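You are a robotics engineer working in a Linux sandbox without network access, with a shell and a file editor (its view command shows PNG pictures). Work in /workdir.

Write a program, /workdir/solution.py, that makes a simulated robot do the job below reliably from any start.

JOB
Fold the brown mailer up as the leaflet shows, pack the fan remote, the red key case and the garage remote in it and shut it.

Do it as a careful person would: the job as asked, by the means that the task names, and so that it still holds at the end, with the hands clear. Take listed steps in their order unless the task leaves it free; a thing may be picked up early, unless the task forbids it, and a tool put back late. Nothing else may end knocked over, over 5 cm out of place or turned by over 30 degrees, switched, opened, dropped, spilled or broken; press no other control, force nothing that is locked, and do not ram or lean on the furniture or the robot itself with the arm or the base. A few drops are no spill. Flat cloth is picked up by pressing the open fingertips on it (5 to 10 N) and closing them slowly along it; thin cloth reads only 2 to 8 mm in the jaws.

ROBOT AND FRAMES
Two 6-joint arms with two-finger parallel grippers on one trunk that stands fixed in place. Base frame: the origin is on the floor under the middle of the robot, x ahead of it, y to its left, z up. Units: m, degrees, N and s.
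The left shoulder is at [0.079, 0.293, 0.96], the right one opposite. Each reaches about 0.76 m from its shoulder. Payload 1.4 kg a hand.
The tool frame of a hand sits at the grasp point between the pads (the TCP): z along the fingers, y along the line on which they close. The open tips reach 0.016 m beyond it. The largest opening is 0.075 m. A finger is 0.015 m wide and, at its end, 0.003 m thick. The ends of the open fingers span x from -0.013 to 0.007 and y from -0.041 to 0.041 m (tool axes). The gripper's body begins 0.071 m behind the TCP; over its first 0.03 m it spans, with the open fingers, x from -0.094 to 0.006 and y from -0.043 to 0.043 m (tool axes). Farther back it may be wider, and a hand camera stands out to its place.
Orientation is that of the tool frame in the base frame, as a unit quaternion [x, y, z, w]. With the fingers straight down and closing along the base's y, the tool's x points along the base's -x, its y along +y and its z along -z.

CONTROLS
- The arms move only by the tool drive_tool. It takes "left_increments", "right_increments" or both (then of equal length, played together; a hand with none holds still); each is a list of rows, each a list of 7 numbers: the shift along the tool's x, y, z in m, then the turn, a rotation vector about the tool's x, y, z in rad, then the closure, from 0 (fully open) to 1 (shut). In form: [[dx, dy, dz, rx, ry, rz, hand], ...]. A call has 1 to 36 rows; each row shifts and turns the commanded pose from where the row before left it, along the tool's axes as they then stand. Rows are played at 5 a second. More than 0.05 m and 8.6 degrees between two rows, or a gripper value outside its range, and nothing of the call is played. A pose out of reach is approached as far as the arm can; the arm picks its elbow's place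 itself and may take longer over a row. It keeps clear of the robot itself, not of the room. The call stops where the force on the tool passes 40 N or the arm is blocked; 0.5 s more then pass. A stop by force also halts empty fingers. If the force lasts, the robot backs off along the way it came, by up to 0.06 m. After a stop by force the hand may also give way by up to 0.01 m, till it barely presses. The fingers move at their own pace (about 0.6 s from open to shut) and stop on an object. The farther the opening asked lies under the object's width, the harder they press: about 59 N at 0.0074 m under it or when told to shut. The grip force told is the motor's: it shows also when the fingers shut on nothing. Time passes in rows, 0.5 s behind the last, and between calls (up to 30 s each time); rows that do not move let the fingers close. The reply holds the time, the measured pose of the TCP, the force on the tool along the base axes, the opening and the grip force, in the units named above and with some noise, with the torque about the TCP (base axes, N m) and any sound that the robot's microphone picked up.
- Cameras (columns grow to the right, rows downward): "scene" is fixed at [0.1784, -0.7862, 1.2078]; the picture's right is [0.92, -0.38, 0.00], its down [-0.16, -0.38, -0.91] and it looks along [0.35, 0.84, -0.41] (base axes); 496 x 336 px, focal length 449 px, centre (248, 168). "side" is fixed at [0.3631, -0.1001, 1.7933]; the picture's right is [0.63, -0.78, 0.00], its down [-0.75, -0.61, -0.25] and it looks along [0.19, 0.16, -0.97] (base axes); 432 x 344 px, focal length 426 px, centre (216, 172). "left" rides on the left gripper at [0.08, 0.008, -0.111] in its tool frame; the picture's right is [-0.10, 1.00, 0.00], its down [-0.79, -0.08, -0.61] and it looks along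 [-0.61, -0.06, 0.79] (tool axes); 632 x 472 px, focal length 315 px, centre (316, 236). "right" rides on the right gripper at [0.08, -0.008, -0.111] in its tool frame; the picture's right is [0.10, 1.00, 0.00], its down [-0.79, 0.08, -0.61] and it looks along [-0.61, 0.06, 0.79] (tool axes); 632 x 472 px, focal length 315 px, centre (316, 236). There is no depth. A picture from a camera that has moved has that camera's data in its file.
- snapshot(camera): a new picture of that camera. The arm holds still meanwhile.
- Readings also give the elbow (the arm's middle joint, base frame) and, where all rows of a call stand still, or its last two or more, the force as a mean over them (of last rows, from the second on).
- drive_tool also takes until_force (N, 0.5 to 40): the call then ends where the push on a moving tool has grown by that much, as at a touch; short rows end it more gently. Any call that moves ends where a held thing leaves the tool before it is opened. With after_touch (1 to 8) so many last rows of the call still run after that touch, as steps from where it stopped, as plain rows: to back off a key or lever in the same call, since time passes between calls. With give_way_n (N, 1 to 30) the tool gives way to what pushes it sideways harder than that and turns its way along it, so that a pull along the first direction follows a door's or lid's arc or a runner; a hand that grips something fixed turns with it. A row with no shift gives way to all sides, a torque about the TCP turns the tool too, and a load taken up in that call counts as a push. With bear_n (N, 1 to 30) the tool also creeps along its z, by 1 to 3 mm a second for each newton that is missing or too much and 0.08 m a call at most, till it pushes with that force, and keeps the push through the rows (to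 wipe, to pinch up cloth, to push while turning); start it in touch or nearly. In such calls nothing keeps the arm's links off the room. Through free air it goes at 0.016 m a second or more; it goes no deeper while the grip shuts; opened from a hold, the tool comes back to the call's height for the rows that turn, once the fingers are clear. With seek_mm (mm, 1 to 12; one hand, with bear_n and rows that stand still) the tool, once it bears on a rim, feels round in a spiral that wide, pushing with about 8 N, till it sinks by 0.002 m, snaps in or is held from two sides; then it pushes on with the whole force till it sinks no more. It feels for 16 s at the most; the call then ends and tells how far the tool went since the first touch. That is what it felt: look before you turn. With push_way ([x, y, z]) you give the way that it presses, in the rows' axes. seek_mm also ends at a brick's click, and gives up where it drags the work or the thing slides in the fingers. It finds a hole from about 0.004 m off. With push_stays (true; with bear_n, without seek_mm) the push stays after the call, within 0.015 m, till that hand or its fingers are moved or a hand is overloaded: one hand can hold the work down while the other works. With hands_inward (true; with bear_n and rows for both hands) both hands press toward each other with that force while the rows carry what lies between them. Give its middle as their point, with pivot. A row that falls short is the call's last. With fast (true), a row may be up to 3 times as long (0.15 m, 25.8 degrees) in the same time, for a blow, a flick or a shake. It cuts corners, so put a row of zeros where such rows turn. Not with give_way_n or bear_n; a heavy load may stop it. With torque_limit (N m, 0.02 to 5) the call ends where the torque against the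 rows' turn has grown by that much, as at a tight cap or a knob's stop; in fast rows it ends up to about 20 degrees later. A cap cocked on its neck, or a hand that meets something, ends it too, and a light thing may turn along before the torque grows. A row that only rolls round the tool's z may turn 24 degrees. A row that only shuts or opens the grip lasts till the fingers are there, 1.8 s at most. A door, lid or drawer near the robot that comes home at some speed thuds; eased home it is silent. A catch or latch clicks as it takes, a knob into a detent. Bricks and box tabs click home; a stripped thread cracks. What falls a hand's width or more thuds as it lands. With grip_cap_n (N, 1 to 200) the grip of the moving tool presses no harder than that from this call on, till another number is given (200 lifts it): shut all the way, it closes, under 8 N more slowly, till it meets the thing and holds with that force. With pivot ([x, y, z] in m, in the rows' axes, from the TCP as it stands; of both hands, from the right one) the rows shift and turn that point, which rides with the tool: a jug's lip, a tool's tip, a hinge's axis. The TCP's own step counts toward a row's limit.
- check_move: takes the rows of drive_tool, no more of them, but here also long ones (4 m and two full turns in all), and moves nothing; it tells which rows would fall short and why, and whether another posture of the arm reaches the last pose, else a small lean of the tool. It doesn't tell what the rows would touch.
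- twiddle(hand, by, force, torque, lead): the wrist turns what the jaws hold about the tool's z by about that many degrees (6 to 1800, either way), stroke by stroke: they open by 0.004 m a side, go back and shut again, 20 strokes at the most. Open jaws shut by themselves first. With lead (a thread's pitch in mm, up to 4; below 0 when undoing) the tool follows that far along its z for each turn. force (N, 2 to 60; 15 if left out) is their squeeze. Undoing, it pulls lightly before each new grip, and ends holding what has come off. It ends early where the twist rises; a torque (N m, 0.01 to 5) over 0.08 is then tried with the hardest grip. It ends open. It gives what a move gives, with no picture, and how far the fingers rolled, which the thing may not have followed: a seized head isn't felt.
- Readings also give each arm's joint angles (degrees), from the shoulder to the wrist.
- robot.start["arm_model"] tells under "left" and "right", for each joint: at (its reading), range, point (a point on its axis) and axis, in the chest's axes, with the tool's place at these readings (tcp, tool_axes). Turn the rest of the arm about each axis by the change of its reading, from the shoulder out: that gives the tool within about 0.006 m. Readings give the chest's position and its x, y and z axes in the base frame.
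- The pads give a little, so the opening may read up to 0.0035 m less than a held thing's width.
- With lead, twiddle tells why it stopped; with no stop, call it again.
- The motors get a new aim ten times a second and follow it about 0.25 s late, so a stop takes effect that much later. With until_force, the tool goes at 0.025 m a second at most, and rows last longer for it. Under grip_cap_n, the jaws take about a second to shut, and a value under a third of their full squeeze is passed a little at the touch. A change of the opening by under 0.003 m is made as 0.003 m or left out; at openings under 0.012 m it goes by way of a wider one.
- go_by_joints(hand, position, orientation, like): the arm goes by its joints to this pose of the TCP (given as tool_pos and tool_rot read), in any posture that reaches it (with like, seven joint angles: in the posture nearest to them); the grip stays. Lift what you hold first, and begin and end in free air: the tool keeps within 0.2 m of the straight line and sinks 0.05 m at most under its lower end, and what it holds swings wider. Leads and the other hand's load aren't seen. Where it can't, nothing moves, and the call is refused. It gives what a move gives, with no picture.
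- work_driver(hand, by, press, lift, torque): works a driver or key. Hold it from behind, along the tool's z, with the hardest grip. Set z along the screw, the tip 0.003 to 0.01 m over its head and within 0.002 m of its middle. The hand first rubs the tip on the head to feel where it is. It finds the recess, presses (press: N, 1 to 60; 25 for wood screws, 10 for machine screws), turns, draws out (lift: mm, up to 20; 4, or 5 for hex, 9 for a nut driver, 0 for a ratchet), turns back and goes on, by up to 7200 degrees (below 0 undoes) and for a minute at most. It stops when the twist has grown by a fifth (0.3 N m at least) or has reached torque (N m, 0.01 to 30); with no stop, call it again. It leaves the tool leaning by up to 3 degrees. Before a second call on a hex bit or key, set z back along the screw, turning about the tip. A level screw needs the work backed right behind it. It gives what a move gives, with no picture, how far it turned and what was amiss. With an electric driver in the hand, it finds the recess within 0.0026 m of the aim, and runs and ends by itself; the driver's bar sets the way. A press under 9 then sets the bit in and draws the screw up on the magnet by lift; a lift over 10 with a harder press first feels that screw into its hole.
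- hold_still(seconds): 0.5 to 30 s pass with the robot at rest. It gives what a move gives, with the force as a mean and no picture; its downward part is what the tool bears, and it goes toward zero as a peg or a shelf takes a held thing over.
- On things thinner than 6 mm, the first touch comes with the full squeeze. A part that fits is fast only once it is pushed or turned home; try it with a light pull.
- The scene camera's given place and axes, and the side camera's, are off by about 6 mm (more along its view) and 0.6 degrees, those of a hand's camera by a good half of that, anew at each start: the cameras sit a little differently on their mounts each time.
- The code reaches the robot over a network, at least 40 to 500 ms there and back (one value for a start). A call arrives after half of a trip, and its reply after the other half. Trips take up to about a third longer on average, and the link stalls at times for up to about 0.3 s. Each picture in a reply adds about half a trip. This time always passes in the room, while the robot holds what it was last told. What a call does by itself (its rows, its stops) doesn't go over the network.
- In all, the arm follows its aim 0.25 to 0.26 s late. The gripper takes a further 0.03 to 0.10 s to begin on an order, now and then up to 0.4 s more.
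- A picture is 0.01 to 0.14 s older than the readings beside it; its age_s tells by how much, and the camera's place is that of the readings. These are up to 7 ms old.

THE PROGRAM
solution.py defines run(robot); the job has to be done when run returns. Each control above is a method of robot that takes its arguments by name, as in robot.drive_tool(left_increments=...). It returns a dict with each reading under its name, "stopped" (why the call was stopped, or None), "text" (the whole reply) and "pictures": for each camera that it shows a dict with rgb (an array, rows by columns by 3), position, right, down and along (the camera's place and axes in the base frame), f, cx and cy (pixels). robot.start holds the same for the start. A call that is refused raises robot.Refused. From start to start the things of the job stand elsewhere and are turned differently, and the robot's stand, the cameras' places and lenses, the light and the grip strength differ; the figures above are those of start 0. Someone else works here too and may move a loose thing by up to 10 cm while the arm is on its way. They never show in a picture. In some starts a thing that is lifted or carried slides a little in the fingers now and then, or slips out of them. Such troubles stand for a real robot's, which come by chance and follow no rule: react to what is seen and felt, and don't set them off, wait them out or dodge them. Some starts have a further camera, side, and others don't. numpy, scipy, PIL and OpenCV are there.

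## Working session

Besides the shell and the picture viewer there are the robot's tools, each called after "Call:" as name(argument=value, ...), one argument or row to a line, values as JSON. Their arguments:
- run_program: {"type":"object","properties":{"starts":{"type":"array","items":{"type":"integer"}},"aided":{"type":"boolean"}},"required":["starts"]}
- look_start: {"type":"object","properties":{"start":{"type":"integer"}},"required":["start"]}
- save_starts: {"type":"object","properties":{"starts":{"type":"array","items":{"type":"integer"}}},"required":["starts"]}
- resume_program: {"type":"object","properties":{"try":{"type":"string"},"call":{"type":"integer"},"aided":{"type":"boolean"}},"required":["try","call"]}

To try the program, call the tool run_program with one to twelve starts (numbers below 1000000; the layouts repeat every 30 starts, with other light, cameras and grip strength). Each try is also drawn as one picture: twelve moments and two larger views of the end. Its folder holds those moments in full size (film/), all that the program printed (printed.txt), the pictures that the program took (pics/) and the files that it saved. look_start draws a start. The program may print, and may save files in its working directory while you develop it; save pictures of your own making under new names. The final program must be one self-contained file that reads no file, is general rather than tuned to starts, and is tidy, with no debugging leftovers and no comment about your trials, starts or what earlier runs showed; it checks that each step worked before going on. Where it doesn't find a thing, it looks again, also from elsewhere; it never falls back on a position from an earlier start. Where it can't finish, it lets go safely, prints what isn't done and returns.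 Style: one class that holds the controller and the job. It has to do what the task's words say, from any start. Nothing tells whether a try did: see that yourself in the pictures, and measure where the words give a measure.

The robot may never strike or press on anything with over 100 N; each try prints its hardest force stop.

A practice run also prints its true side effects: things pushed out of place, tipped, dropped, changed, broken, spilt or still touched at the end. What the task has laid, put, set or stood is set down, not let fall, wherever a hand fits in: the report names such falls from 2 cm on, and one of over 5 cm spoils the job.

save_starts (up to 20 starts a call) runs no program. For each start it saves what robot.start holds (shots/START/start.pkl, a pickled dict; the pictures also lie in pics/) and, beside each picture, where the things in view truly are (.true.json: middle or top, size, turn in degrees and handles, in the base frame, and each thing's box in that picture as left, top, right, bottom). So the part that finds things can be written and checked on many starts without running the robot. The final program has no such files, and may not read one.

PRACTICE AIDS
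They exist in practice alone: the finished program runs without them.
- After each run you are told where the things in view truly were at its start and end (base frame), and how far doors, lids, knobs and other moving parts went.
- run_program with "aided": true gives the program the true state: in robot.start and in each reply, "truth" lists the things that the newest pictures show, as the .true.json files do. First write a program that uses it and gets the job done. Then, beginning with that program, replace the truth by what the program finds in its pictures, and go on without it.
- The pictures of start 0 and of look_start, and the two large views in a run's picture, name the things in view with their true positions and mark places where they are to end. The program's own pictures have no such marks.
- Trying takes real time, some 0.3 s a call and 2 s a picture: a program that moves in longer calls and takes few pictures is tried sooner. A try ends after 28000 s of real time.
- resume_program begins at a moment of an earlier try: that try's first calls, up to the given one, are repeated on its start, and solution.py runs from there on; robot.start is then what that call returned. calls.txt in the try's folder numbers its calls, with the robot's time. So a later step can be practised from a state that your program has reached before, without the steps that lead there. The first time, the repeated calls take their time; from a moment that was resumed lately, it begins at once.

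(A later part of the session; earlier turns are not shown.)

```bash
cd /workdir && cat prep.py rig.py solution.py
```

```text
from see import *

WORKPLACE = frame(position=(390, 0, TABLE))
# Where the left hand goes to look, in the workplace's frame: x, y, z, heading, tilt, lean. The right hand mirrors it.
VIEWPOINTS = [(-70, 230, 170, -45, 10, 0), (-110, 160, 190, -30, 45, 35), (-110, 110, 130, 30, 25, -35),
              (-110, 230, 75, 30, -15, -35), (30, 160, 75, -30, -15, 0), (-40, 180, 75, -115, -15, 35),
              (110, 110, 75, -115, 25, 0), (-40, 160, 75, -90, 45, -35), (-40, 230, 75, -90, 45, 35),
              (110, 230, 75, -60, 45, 35)]
LOOKOUTS = [(-50, 250, 190, 0, 0, 0), (20, 170, 190, 35, 0, 0), (-20, 380, 170, -30, 10, 0)]
# How far an arm may be off: its joints' zeros, its camera's place and axes, its foot's place and lean.
ARM_SPREAD = np.array([2.3] * 6 + [3.0] * 3 + [0.35] * 3 + [15.0] * 3 + [1.0] * 2)
PACKING_TILTS = (30, 22, 37)
ALL_TILTS = (30, 20, 40, 10, 50, 58, 0, -10)
SLANTS = ((0, 0), (0, 10), (0, -10), (12, 10), (-12, -10), (12, -10), (-12, 10))


def footprint(pose, outlines):
    """The cells of the table's grid that these outlines cover."""
    cells = np.zeros(GRID.shape[:2], np.uint8)
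    for outline in outlines:
        corners = apply(pose, np.c_[outline, np.zeros(len(outline))])
        cv2.fillPoly(cells, [np.rint((corners - GRID[0, 0])[:, 1::-1] / CELL).astype(np.int32)], 1)
    return cells > 0


def oblong(x0, x1, y0, y1):
    return [(x0, y0), (x1, y0), (x1, y1), (x0, y1)]


def clearance(cells):
    return CELL * cv2.distanceTransform(cells.astype(np.uint8), cv2.DIST_L2, 5)


class Prep(Eyes):
    # ---- getting to know the arms and the table -------------------------------------------------

    def go_to_look(self, x, y, z, heading, tilt, lean):
        with suppress(RuntimeError):
            self.travel({side: aim_in(WORKPLACE, (x, side * y, z), rz(side * heading) @ rx(side * lean) @ facing(0, tilt), OPEN, point=TIP)
                         for side in SIDES})

    def sight(self, view, radius):
        """Where a camera truly is, from how it sees the flat blank, and the covariance of that; None if it does not."""
        images, flat = [colours(view, 'mailer')], panel_poses(self.box, {})
        start = inverse(search(BLANK, [view], images, flat, self.box[:3, 3], radius, range(-8, 9, 2), 9)[0]) @ view.pose
        spread = [10, 10, 15, 1, 1, 1] if view.joints is None else [30, 30, 30, 5, 5, 5]
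        x, covariance, found = fit(BLANK, [view], images, lambda x: [inverse(start @ nudge(x)) @ flat], spread,
                                   (28, 20, 14, 9, 6, 5, 5))
        self.tell(f'sight {found:.0f} {x}')
        return (start @ nudge(x), covariance) if found > 45 else None

    def fit_arm(self, side, sightings):
        """Set an arm's errors so that they explain where its camera was."""
        foot = frame(position=self.chain[side]['points'][0])
        noise = np.diag([1.2] * 3 + [0.25] * 3) ** 2
        weights = [np.linalg.inv(np.linalg.cholesky(2 * covariance + noise)) for _, _, covariance in sightings]

        def misses(x):
            errors = x * ARM_SPREAD
            self.offset[side], self.lens[HAND[side]] = np.radians(errors[:6]), nudge(errors[6:12])
            self.mount[side] = foot @ nudge(np.r_[errors[12:], 0]) @ inverse(foot)
            gaps = [inverse(pose) @ self.true_pose(side, joints) @ self.holder[side] @ self.lens[HAND[side]]
                    for joints, pose, _ in sightings]
            return np.concatenate([x] + [weight @ np.r_[gap[:3, 3], np.degrees(rotvec(gap[:3, :3]))]
                                         for weight, gap in zip(weights, gaps)])

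        result = misses(least_squares(misses, np.zeros(len(ARM_SPREAD)), loss='soft_l1', f_scale=2.0).x)
        self.aim[side] = self.aim[side]._replace(pose=self.true_pose(side, self.joints[side]))
        return np.sqrt(np.mean(result[len(ARM_SPREAD):] ** 2))

    def calibrate(self):
        """Find the blank, then correct all cameras and both arms on it. Returns the pictures, or None if it failed."""
        self.go_to_look(*VIEWPOINTS[0])
        views = [self.view(camera) for camera in self.fixed]
        self.box = self.find('mailer', views[-1:], frame(position=(430, 0, TABLE)), 280)[0]
        for camera, view in zip(self.fixed, views):
            sighting = self.sight(view, 45)
            if sighting is None:
                return None
            self.lens[camera] = self.lens[camera] @ inverse(view.pose) @ sighting[0]
        sightings, misfit, views = {side: [] for side in SIDES}, {}, []
        for index, viewpoint in enumerate(VIEWPOINTS):
            if index:
                self.go_to_look(*viewpoint)
            for side in SIDES:
                view = self.view(HAND[side])
                sighting = self.sight(view, 54 if len(sightings[side]) < 3 else 27)
                if sighting is not None:
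                    views.append(view._replace(pose=sighting[0]))
                    sightings[side].append((view.joints, *sighting))
                    misfit[side] = self.fit_arm(side, sightings[side])
        self.tell(f'misfit {misfit}')
        return views if all(len(sightings[side]) >= 7 and misfit[side] < 1.6 for side in SIDES) else None

    def survey(self):
        """Calibrate, map the table and find the things."""
        for camera, picture in self.robot.start['pictures'].items():
            self.balance(camera, picture['rgb'])
        for _ in range(3):
            earlier = self.calibrate()
            self.go_to_look(*LOOKOUTS[0])
            views = [self.view(camera) for camera in self.lens]
            if earlier and offset_between(self.box, self.find('mailer', views, self.box, 120)[0])[0] < 3:
                break
        else:
            raise RuntimeError('the mailer could not be made out')
        earlier += [self.view(camera, self.robot.start['pictures'][camera]) for camera in self.fixed]
        tints = [pixels(colours(view, 'mailer'), project(view, apply(inverse(view.pose), GRID))) for view in views + earlier]
        bare = np.any([(tint[..., 1] > 0.6) & (tint[..., 2] > -0.5) for tint in tints], 0)
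        bare = cv2.morphologyEx(bare.astype(np.uint8), cv2.MORPH_OPEN, np.ones((4, 4)))
        _, parts, sizes, _ = cv2.connectedComponentsWithStats(bare)
        self.bare = (bare > 0) & (sizes[parts, cv2.CC_STAT_AREA] > 600)
        self.table = cv2.fillConvexPoly(np.zeros_like(bare), cv2.convexHull(cv2.findNonZero(self.bare.astype(np.uint8))), 1) > 0
        self.open_table = clearance(clearance(clearance(~(self.bare | self.covered(self.box, []))) < 35) >= 35) > 10
        for name in THINGS:
            self.seek(name, views + earlier[-len(self.fixed):])
        self.bare |= self.table & (clearance(~self.covered(self.box, THINGS)) < 16)

    def seek(self, name, views=()):
        """Search the whole table for a thing, from one lookout after another."""
        views = list(views)
        for index, lookout in enumerate(LOOKOUTS):
            if index or not views:
                self.go_to_look(*lookout)
                views += [self.view(camera) for camera in self.lens]
            pose, found = self.find(name, views, frame(position=(480, 0, TABLE)), 500)
            self.tell(f'seek {name} {pose[:2, 3]} {found:.0f}')
            if found > (13 - 3.5 * index) * len(views):
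                self.things[name] = pose
                return
        raise RuntimeError(f'the {name} was not found')

    def covered(self, box, names):
        """The cells under the mailer, were it at `box`, and under these things."""
        cells = np.zeros(GRID.shape[:2], bool)
        for pose, (_, _, _, outline) in zip(panel_poses(box, self.angles), PANELS.values()):
            cells |= footprint(pose, [outline])
        for name in names:
            length, width = THINGS[name]
            cells |= footprint(self.things[name], [oblong(-length / 2, length / 2, -width / 2, width / 2)])
        return cells

    # ---- moving the things ----------------------------------------------------------------------

    def mailer_rim(self):
        return placed(panel_poses(self.box, self.angles), BLANK.panel, BLANK.points)

    def grips(self, name, tilts, slants=((0, 0),)):
        """The ways to take a thing that are within reach, the plainest first: (hand, thing's pose, hand's axes on it)."""
        pose, obstacle = self.things[name], self.mailer_rim()
        near = LEFT if pose[1, 3] > self.box[1, 3] else RIGHT
        for skew, lean in slants:
            for side in (near, -near):
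                ends = sorted((pose, pose @ frame(rz(180))), key=lambda end: abs(heading_of(end) + 25 * side))
                for end in ends:
                    for tilt in tilts:
                        hand = rz(skew) @ rx(lean) @ facing(0, tilt)
                        if self.within_reach(side, self.way_to(end, hand), obstacle):
                            yield side, end, hand

    @staticmethod
    def way_to(pose, hand, width=68.0):
        """The aims by which a hand comes to a thing at this pose."""
        grip = aim_in(pose, (0, 0, 5 + 14 * abs(hand[2, 1])), hand, width)
        return [raised(backed(grip, 30), 35), backed(grip, 30), grip]

    def locate(self, name):
        """Look for a thing where it was last, and then everywhere."""
        self.things[name], found = self.find(name, self.views_of(self.things[name][:3, 3]), self.things[name], 120)
        self.tell(f'locate {name} {self.things[name][:2, 3]} {found:.0f}', name)
        if found < 22:
            self.seek(name)

    def pick(self, name, side, pose, hand):
        """Go to a thing, look whether it still lies there, and lift it a little."""
        way = self.way_to(pose, hand)
        self.travel({side: [raised(way[0], 45), way[0]]}, grip_cap_n=200)
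        self.things[name], found = self.find(name, self.views_of(pose[:3, 3]), pose, 120)
        distance, angle = offset_between(pose, self.things[name])
        angle = (angle + 90) % 180 - 90
        self.tell(f'hover {name} {found:.0f} {distance:.1f} {angle:.1f}', name)
        if found < 22 or distance > 12 or abs(angle) > 12:
            raise RuntimeError(f'the {name} is not where it was')
        way = self.way_to(frame(pose[:3, :3] @ rz(angle), self.things[name][:3, 3]), hand)
        self.move({side: way[1:]}, step=12)
        self.settle(side)
        self.move({side: [way[2]._replace(width=0)] * 6}, grip_cap_n=25)
        if abs(self.read_width(side) - THINGS[name][1]) > 6:
            raise RuntimeError(f'the fingers missed the {name}')
        self.taken_from[side] = self.aim[side]
        self.carry(side, [raised(self.aim[side], 26)], 12)

    def carry(self, side, aims, step=25.0):
        """Move what a hand holds, as long as it holds it."""
        for aim in aims:
            self.move({side: aim}, step)
            if self.read_width(side) < 30:
                self.taken_from.pop(side)
                raise RuntimeError('a thing slipped out of the fingers')

    def set_down(self, side, aim):
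        """Lower what the hand holds to the aim, let go and back off."""
        self.carry(side, [raised(aim, 18)], 12)
        self.settle(side)
        opened = aim._replace(width=self.read_width(side) + 7)
        self.move({side: [aim, aim._replace(force=-3 * UP)]}, step=5)
        self.move({side: [opened] * 3})
        self.taken_from.pop(side)
        self.move({side: [backed(opened, 25), raised(backed(opened, 40), 70)]}, step=10)

    def spots(self, name, side, blocked):
        """Free places for a thing that suit this hand, the handiest first."""
        foot = self.chain[side]['points'][0]
        others = self.covered(self.box, [other for other in self.things if other != name])
        room = clearance((clearance(self.bare) > 8) & ~blocked & (clearance(~others) > 15))
        places = GRID[::2, ::2][room[::2, ::2] > 28]
        costs = np.abs(np.linalg.norm((places - foot)[:, :2], axis=1) - 420) + 0.4 * np.linalg.norm(places - self.things[name][:3, 3], axis=1)
        for place in places[np.argsort(costs)]:
            outward = np.degrees(np.arctan2(*(place - foot)[1::-1]))
            for swing in (0, 30, -30):
                pose = frame(rz(outward + swing), place)
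                if on_map(room, apply(pose, [(-26, 0, 0), (26, 0, 0)])).min() > 28:
                    yield pose
                    break

    def put_aside(self, name):
        """Move a thing to a free place, if possible one from which it can be packed."""
        blocked = self.room_needed() < 14
        for side, pose, hand in islice(self.grips(name, ALL_TILTS, SLANTS), 6):
            spots = [spot for spot in islice(self.spots(name, side, blocked), 0, 240, 6) if self.within_reach(side, self.way_to(spot, hand))]
            if spots:
                break
        else:
            raise RuntimeError(f'there is no way to move the {name}')
        spot = next((spot for spot in spots if self.within_reach(side, self.way_to(spot, facing(0, PACKING_TILTS[0])))), spots[0])
        self.tell(f'aside {name} {HAND[side]} {pose[:2, 3]} {heading_of(pose):.0f} -> {spot[:2, 3]} {heading_of(spot):.0f}')
        self.pick(name, side, pose, hand)
        aim = self.way_to(spot, hand, 0)[2]
        self.carry(side, [raised(aim, 26)])
        self.set_down(side, aim)
        self.things[name] = spot

    def park(self):
        """Bring both hands up and out of the way, to where they see the mailer."""
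        self.travel({side: [raised(self.aim[side], max(0, 130 - self.where(side)[2])),
                            aim_in(WORKPLACE, (-60, side * 230, 170), facing(-45 * side, 10), OPEN)] for side in SIDES}, grip_cap_n=200)

    def retreat(self):
        """After a mishap: put back what a hand carries, let go of the card and back off."""
        for side in SIDES:
            self.take_over(side)
            with suppress(RuntimeError):
                if side in self.taken_from:
                    here, back = self.aim[side]._replace(width=0), self.taken_from[side]
                    height = max(26, here.pose[2, 3] - back.pose[2, 3], 85 * (np.abs(self.where(side)[:2]).max() < 130))
                    self.carry(side, [raised(here, back.pose[2, 3] + height - here.pose[2, 3]), raised(back, height)])
                    self.set_down(side, back)
            with suppress(RuntimeError):
                opened = self.aim[side]._replace(width=min(OPEN, self.read_width(side) + 16))
                self.move({side: [opened] * 3 + [backed(opened, 35 * (self.where(side)[2] < 100))]}, step=12)

    # ---- bringing the blank to where the hands can fold it --------------------------------------

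    def choose_site(self):
        """Square in front of the robot: the floor on the table, the lid clear of what stands behind it.

        The front wall's edge lies well on the table or well beyond it, so that a finger can get at it.
        """
        strip, x = np.abs(GRID[0, :, 1] + 15) < 70, GRID[:, 0, 0]
        edge = x[self.table[:, strip].all(1).argmax()]
        far = x[((self.bare[:, strip].mean(1) < 0.7) & (x > 600)).argmax()]
        best = min(range(386, 428, 2), key=lambda middle: abs(middle - 398) + 9 * max(0, edge + 62 - middle)
                   + 3 * max(0, middle + 293 - far) + 2 * max(0, 24 - abs(middle - 129 - edge)))
        self.tell(f'edge {edge} far {far} best {best}')
        return frame(position=(best, -15, TABLE))

    def room_needed(self):
        """Each cell's distance from where the mailer will pass on the way to its site and the fingers will work."""
        angle = heading_of(self.box)
        way = [frame(rz(angle), position) for position in np.linspace(self.box[:3, 3], self.site[:3, 3], 12)]
        way += [self.site @ frame(rz(turned)) for turned in np.linspace(angle, 0, 25)]
        fingers = [oblong(-55, 35, -280, 280), oblong(70, 175, -230, 0), oblong(-175, 0, -140, 0)]
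        if ('outer', LEFT) in self.locked:
            fingers = [oblong(-120, 110, -150, 150)]
        return clearance(~np.any([footprint(self.site, fingers)] + [self.covered(box, []) for box in way], 0))

    def in_the_way(self):
        room = self.room_needed()
        return [name for name, (length, width) in THINGS.items() if name not in self.packed
                and room[footprint(self.things[name], [oblong(-length / 2, length / 2, -width / 2, width / 2)])].min(initial=99) < 9]

    def drag(self):
        """Press two fingertips on the blank, slide it to its site and turn it as far as one stroke goes."""
        turned = np.clip(-1.2 * heading_of(self.box), -50, 50)
        middle = apply(self.box, (25, 0, 0))
        stops = [self.box, frame(self.box[:3, :3], self.site[:3, 3])]
        stops += [stops[1] @ frame(rz(angle)) for angle in np.linspace(0, turned, 2 + int(abs(turned) / 10))[1:]]
        paths = {}
        for side in SIDES:
            spot = apply(inverse(self.box), middle + rz(-turned / 2) @ (0, side * 125, 2))
            if self.angles['back'] > 8:
                spot = np.array([10, side * 135, 2])
            points = [apply(stop, spot) for stop in stops]

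            def aim(point, force=(0, 0, 0)):
                reach = point - self.chain[side]['points'][0]
                tilt = np.interp(np.linalg.norm(reach[:2]), [400, 620], [15, 42])
                return aim_in(np.eye(4), point, facing(np.degrees(np.arctan2(reach[1], reach[0])), tilt), 0, force)

            paths[side] = [raised(aim(points[0]), 90), raised(aim(points[0]), 20), aim(points[0]), aim(points[0], -7 * UP)]
                force = 4.5 * (b - a) / max(4, np.linalg.norm(b - a)) - 7 * UP
                paths[side] += [aim(a + 0.1 * (b - a), force), aim(b, force)]
            paths[side] += [paths[side][-1], aim(points[-1]), raised(aim(points[-1]), 50)]
        self.travel({side: path[:2] for side, path in paths.items()}, grip_cap_n=200)
        self.confirm()
        self.move({side: path[2:] for side, path in paths.items()}, step=9)
        self.box = stops[1] @ frame(rz(0.6 * turned))
"development harness v3: the real perception runs; truth (aided) is only printed"
import pickle,json,glob,os,sys,time,traceback
from bench import NAMES,short,showang,spheres,hand_points,panel_gap,Fake
from job import *
np.set_printoptions(precision=1,suppress=True,linewidth=170)
class Link:
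    def __init__(s,robot,n=0):
        s.r=robot;s.n=n;s.start=robot.start;s.Refused=getattr(robot,'Refused',RuntimeError);s.log=[];s.truth={t['name']:t for t in robot.start.get('truth') or []};s.tag='';s.t=0;s.fresh={}
    def __getattr__(s,k):
        f=getattr(s.r,k)
        def g(**a):
            s.n+=1;r=f(**a);s.t=r.get('t',s.t)
            if k=='snapshot':
                tr={t['name']:t for t in r.get('truth') or []};s.truth.update(tr);s.fresh.update(tr);c=a['camera']
                s.log.append(dict(tag=s.tag,cam=c,pic={k:v for k,v in r['pictures'][c].items() if k!='rgb'},truth=r.get('truth'),call=s.n))
            elif k=='drive_tool': s.fresh={}
            if r.get('stopped'): print('  STOP',s.n,r['stopped'][:130])
            for l in r.get('text','').split('\n'):
                if 'sound' in l or 'heard' in l or 'out of reach' in l: print('  !',s.n,l[:170])
            return r
        return g
class Rig:
    hush=False;peeks=1;until=None;dry=False;gauge=None;worst={};quiet=()
    def true_of(s,name):
        t=s.robot.truth.get('brown mailer' if name=='mailer' else name)
        return t and frame(rz(t['yaw']+90),[1000*t['centre'][0],1000*t['centre'][1],TABLE])
    def tell(s,text,name=None):
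        if text.split()[0] in s.quiet: return
        if name and not s.dry and s.true_of(name) is not None:
            if s.gauge is None: s.gauge=s.box@inverse(s.true_of('mailer'))
            T=s.gauge@s.true_of(name);P=s.box if name=='mailer' else s.things[name];a=heading_of(inverse(T)@P)
            text+=f' | err {P[:2,3]-T[:2,3]} {(a+90)%180-90:.1f}'
        print(f'  {s.robot.n}',text)
    def view(s,camera,picture=None):
        if s.dry: return None
        v=super().view(camera,picture)
        if picture is None: s.robot.log[-1]['pose']=v.pose
        return v
    def look(s,*guesses):
        if s.dry:
            if guesses: s.angles.update(guesses[0])
            return 999
        before=dict(box=s.box,angles=dict(s.angles),locked=set(s.locked),guesses=guesses);first=len(s.robot.log);q=super().look(*guesses)
        s.robot.log[-1]['look']=dict(before,first=first,after=(s.box,dict(s.angles)),gauge=s.gauge)
        a={NAMES[k[13:]]:t['now'] for k,t in s.robot.fresh.items() if 'now' in t and k[13:] in NAMES};named={k for g in guesses for k in g}
        txt=' '.join(f"{'*'*(k in named)}{short(k)}{a[k]:.0f}"+(f'({s.angles[k]-a[k]:+.0f})' if abs(s.angles[k]-a[k])>3 else '') for k in PANELS if k in a and (k in named or abs(s.angles[k]-a[k])>5 or (abs(a[k])>3 and k not in s.locked)))
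        if not s.hush or offset_between(before['box'],s.box)[0]>3.5: s.tell('?'*s.hush+f'[{first}] t{s.robot.t:.0f} q{q:.0f} {s.box[:2,3].round()} {heading_of(s.box):.0f} {txt if a else showang(s.angles)}','mailer');return q
    def peek(s,text,look=True):
        if s.dry or not look or not s.peeks: return s.tell('. '+text)
        first=len(s.robot.log)
        for c in s.fixed[-s.peeks:]: s.robot.snapshot(camera=c)
        a={NAMES[k[13:]]:t['now'] for k,t in s.robot.fresh.items() if 'now' in t and k[13:] in NAMES};T=s.true_of('mailer')
        d='' if T is None or s.gauge is None else f"d{(inverse(s.box)@s.gauge@T)[:2,3].round()} {heading_of(inverse(s.box)@s.gauge@T):.0f} tilt {s.robot.truth['brown mailer']['tilt']}"
        s.tell(f". [{first}] {text}: {showang({k:v for k,v in a.items() if abs(v-s.angles[k])>4})} {d}")
    def confirm(s):
        s.hush=True
        try: super().confirm()
        finally: s.hush=False
    def take_step(s,*step):
        s.mark(f"{sum(s.tries.values()):02d}",step);super().take_step(*step)
        if s.until and s.until(s,step): raise SystemExit
    def locate(s,name):
        if not s.dry: super().locate(name)
    def find(s,name,views,pose,radius):
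        return (pose,99) if s.dry else super().find(name,views,pose,radius)
    def views_of(s,p): return [] if s.dry else super().views_of(p)
    def mark(s,tag,step=''):
        print('==',tag,*step,'call',s.robot.n,'t',s.robot.t,f'real {time.time()-s.began:.0f}');s.robot.tag=tag
        if not s.dry: pickle.dump(dict({k:v for k,v in s.__dict__.items() if k not in('robot','began','quiet','until','peeks')},reading={k:v for k,v in s.reading.items() if k!='pictures'},calls=s.robot.n),open(f'mark_{tag}.pkl','wb'))
    def low(s,key,v,what):
        if key not in s.worst or v<s.worst[key][0]: s.worst={**s.worst,key:(v,what)}
    def note_miss(s,h,q,miss,lean):
        if lean: s.low('STOOD',-lean,HAND[h])
        if miss>2: s.low('UNREACH',-miss,(HAND[h],np.degrees(q).round()))
        lim=s.chain[h]['range'];m=np.degrees(np.minimum(q-lim[:,0],lim[:,1]-q))
        if m.min()<-1: s.low('LIMIT',m.min(),(HAND[h],int(m.argmin())))
    def note_step(s,goals):
        s.goals={**getattr(s,'goals',s.joints),**goals}
        S={h:spheres(s,h,s.goals[h],s.aim[h].width) for h in SIDES};(p,r,n),(p2,r2,n2)=S[1],S[-1]
        D=np.linalg.norm(p[:,None]-p2,axis=2)-r[:,None]-r2;i,j=np.unravel_index(D.argmin(),D.shape)
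        if D.min()<12: s.low('HANDS',D.min(),(n[i],n2[j]))
        for h,(p,r,n) in S.items():
            d=np.linalg.norm(np.maximum(np.abs(p-[-40,0,827.5])-[200,433,27.5],0),axis=1)-r
            if d.min()<12: s.low('PLATFORM',d.min(),(HAND[h],n[d.argmin()]))
            if s.dry:
                P,N=hand_points(h,s.aim[h].width);P=apply(inverse(s.box)@s.aim[h].pose,P);z=np.where([k[0]=='f' for k in N],99,P[:,2])
                if z.min()<10: s.low('TABLE',z.min(),(HAND[h],N[z.argmin()]))
                if s.dry=='touch':
                    for k,d in panel_gap(P,s.angles).items():
                        if d.min()<3: s.low(f'touch {HAND[h][0]} '+('floor' if k=='floor' else short(k)),d.min(),N[d.argmin()])
    def drive(s,rows,**kw):
        if s.worst: print('  WARN',s.robot.n+1,'; '.join(f'{k} {v[0]:.0f} {v[1]}' for k,v in s.worst.items()));s.worst={}
        return super().drive(rows,**kw)
    def save(s):
        if not s.dry: pickle.dump(s.robot.log,open('log.pkl','wb'))
def make(Job,robot,resume=None,dry=False):
    B=type('B',(Rig,Job),{})
    if resume:
        run,tag=resume;st=pickle.load(open(glob.glob(f'/workdir/runs/{run}*/mark_{tag}.pkl')[0],'rb'));b=B.__new__(B);n=st.pop('calls');b.__dict__.update(st);b.robot=Link(robot,n)
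        if dry: robot.T={h:b.command[h].copy() for h in SIDES}
    else: b=B(Link(robot))
    b.dry=dry;b.began=time.time()
    if dry: b.settle=lambda *a,**k:None;b.true_pose=lambda h,j=None:b.aim[h].pose;b.read_width=lambda h:{'pick':41,'carry':41,'set_down':41,'hold_wall':10,'brace':2.5,'pinch_up':58}.get(sys._getframe(1).f_code.co_name,2.5)
    return b
def trial(robot,job,resume=None,**settings):
    "runs job(d) with all prints going to trace.txt"
    out=sys.stdout;sys.stdout=open('trace.txt','w',buffering=1);d=make(Job,robot,resume);d.quiet=('sight',);d.__dict__.update(settings);end='ok'
    try: job(d)
    except SystemExit: end='until'
    except Exception as e: traceback.print_exc(limit=-6,file=sys.stdout);end=repr(e)
    finally: d.mark('end');d.save();sys.stdout=out
    print(end,' '.join(f"{k[0]}{''.join(str(a)[:3] for a in k[1:])}:{v}" for k,v in d.tries.items() if v>1),'| last',list(d.tries)[-1:])
def whole(d):
    d.survey();d.site=d.choose_site();d.tell('box','mailer')
    for n in THINGS: d.tell(n,n)
    d.work()
import sys; sys.path.insert(0,'/workdir')
from rig import *
def job(d):
    d.survey();d.site=d.choose_site();d.tell('box','mailer')
    for n in THINGS: d.tell(n,n)
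    def show(t): print(t,apart(d.command[1],d.read_pose(1)),d.read_pose(1)[:3,3],d.robot.t)
    show('before');d.relax(1);show('relaxed');print(d.reading['text'][-300:]);d.park();show('parked')
    d.work()
def run(robot): trial(robot,job)
```

```bash
cd /workdir && cut -c1-230 runs/076_start3/trace.txt | head -90; ls shots/3 shots/3/pics
```

```text
  32 misfit {1: np.float64(0.6044185383278741), -1: np.float64(0.5150869423654736)}
  37 seek red key case [ 341.7 -402. ] 119
  37 seek fan remote [531.9 178.7] 139
  37 seek garage remote [317.  246.9] 140
  37 edge 255.0 far 735.0 best 408
  37 box | err [0. 0.] 0.0
  37 red key case | err [-2.3 -0.2] -1.8
  37 fan remote | err [0.2 0.7] 0.4
  37 garage remote | err [-1.7  2.7] 0.7
before (np.float64(2.6936644316398284), np.float64(0.8961997639136754)) [331.9 253.3 948.5] 41.1
relaxed (np.float64(0.0), np.float64(0.0)) [332.1 253.4 948.6] 47.3
1.3, -0.4]
right_ft_torque: [-0.02, -0.05, 0.01]
right_grip_width: 0.0751
right_grasp_force: 0.1
right_joint angles: [10.7, 8.2, 0.0, 102.7, 65.1, 91.7, 8.1]
right_elbow: [0.117, -0.289, 1.221]
chest position: [-0.0001, -0.0001, 0.9601]
chest axes: [[1.0, 0.0, 0.0], [0.0, 1.0, 0.0], [0.0, 0.0, 1.0]]
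parked (np.float64(2.651019363556806), np.float64(1.003483283496254)) [325.7 233.8 927. ] 49.7
== 01 drag call 39 t 49.7 real 51
  50 [30] t63 q609 [410. -20.] -2  | err [0.2 0.1] 0.4
== 02 lift_back call 50 t 62.7 real 69
  64 . [38] pinch w 61.4 inside 2.1 -> 42.5:  d[-1. -0.] 1 tilt 0
  72 [39] t100 q606 [409. -20.] -1  | err [0.5 0.1] -0.1
== 03 lift_back call 72 t 99.6 real 105
  87 . [47] pinch w 61.1 inside 2.1 -> 42.5:  d[-2. -0.] 0 tilt 0
  95 [48] t138 q551 [407. -19.] -1  | err [0.4 0. ] -0.2
== 04 lift_back call 95 t 137.8 real 139
  110 . [56] pinch w 57.7 inside -0.1 -> 54.8: BW39 RBE8 d[-1.  1.] 0 tilt 0
  118 [57] t177 q501 [406. -18.] -2  | err [0.5 0. ] -0.5
== 05 lift_back call 118 t 176.8 real 172
  133 . [65] pinch w 55.1 inside 0.8 -> 54.8: BW54 d[-2.  1.] -0 tilt 0
  141 [66] t211 q553 [405. -17.] -2 RBE3 | err [0.2 0.2] -0.2
== 06 raise_back call 141 t 211.4 real 209
  152 . [73] back: RBE40 d[5. 4.] 4 tilt 0
  160 [74] t251 q485 [410. -13.] 2 RBE40(-37) | err [-0.3  0.3] -0.4
== 07 raise_back call 160 t 251.3 real 256
  171 . [81] back: RBE44 d[6. 3.] 4 tilt 0
  179 [82] t293 q448 [417.  -9.] 5 RBE44(-41) | err [0.7 0.5] -0.5
== 08 put_aside fan remote call 179 t 293.2 real 298
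  179 aside fan remote left [531.9 178.7] 12 -> [480. 290.] -31
  184 hover fan remote 52 3.0 1.2 | err [-0.6 -2.1] 1.5
  202 [90] t326 q478 [417. -10.] 5 RBE44(-40) | err [0.4 0.2] -0.5
  205 locate fan remote [476.2 289.2] 64 | err [ 0.4 -0.8] -0.2
== 09 raise_back call 205 t 325.5 real 323
  216 . [100] back: RBE45 d[5. 3.] 3 tilt 0
  224 [101] t367 q465 [422.  -6.] 9 RBE44(-38) | err [0.7 0.3] 0.2
== 10 put_aside garage remote call 224 t 366.6 real 357
  224 aside garage remote left [317.  246.9] -105 -> [530. 210.] 19
  229 hover garage remote 72 3.0 1.6 | err [-1.2  5.6] 2.4
  248 [109] t404 q465 [422.  -6.] 9 RBE44(-36) | err [ 0.4 -0.2] 0.2
  251 locate garage remote [530.7 214. ] 61 | err [-1. -1.] 1.3
== 11 drag call 251 t 403.5 real 389
  262 [120] t421 q514 [411. -18.] -2 RBE44(-36) | err [0.1 0.2] 0.2
== 12 raise_back call 262 t 420.7 real 410
  273 . [127] back: RBE46 d[6. 4.] 4 tilt 0
  281 [128] t461 q486 [417. -14.] 2 RBE45(-36) | err [0.7 0.2] 0.3
== 13 raise_back call 281 t 461.0 real 458
  292 . [135] back: RBE48 d[5. 4.] 4 tilt 0
  300 [136] t503 q466 [423. -10.] 6 RBE48(-37) | err [0.8 0.2] 0.3
== 14 raise_back call 300 t 502.8 real 508
  WARN 301 UNREACH -4 ('right', array([ -3.,  79.,  26.,  72.,  22., -21.]))
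  WARN 308 UNREACH -4 ('right', array([ -3.,  89.,  26.,  62.,  22., -20.]))
  WARN 309 UNREACH -3 ('right', array([ -1.,  89.,  26.,  61.,  22., -19.]))
  311 . [143] back: RBE48 d[6. 4.] 4 tilt 0
  319 [144] t545 q469 [429.  -5.] 10 RBE39(-25) | err [0.2 0.1] 0.2
== 15 drag call 319 t 545.0 real 558
  330 [152] t564 q539 [412. -17.] -1 RBE39(-20) | err [ 0.1 -0.3] -0.1
Traceback (most recent call last):
  File "/workdir/rig.py", line 108, in trial
    try: job(d)
         ~~~^^^
  File "solution.py", line 8, in job
    d.work()
    ~~~~~~^^
  File "/workdir/job.py", line 483, in work
    raise RuntimeError(f'{step[0]} did not succeed')
RuntimeError: raise_back did not succeed
== end call 330 t 564.0 real 581
shots/3:
pics
start.pkl

shots/3/pics:
000_left.json
000_left.png
000_left.true.json
000_right.json
000_right.png
000_right.true.json
000_scene.json
000_scene.png
000_scene.true.json
000_side.json
000_side.png
000_side.true.json
```

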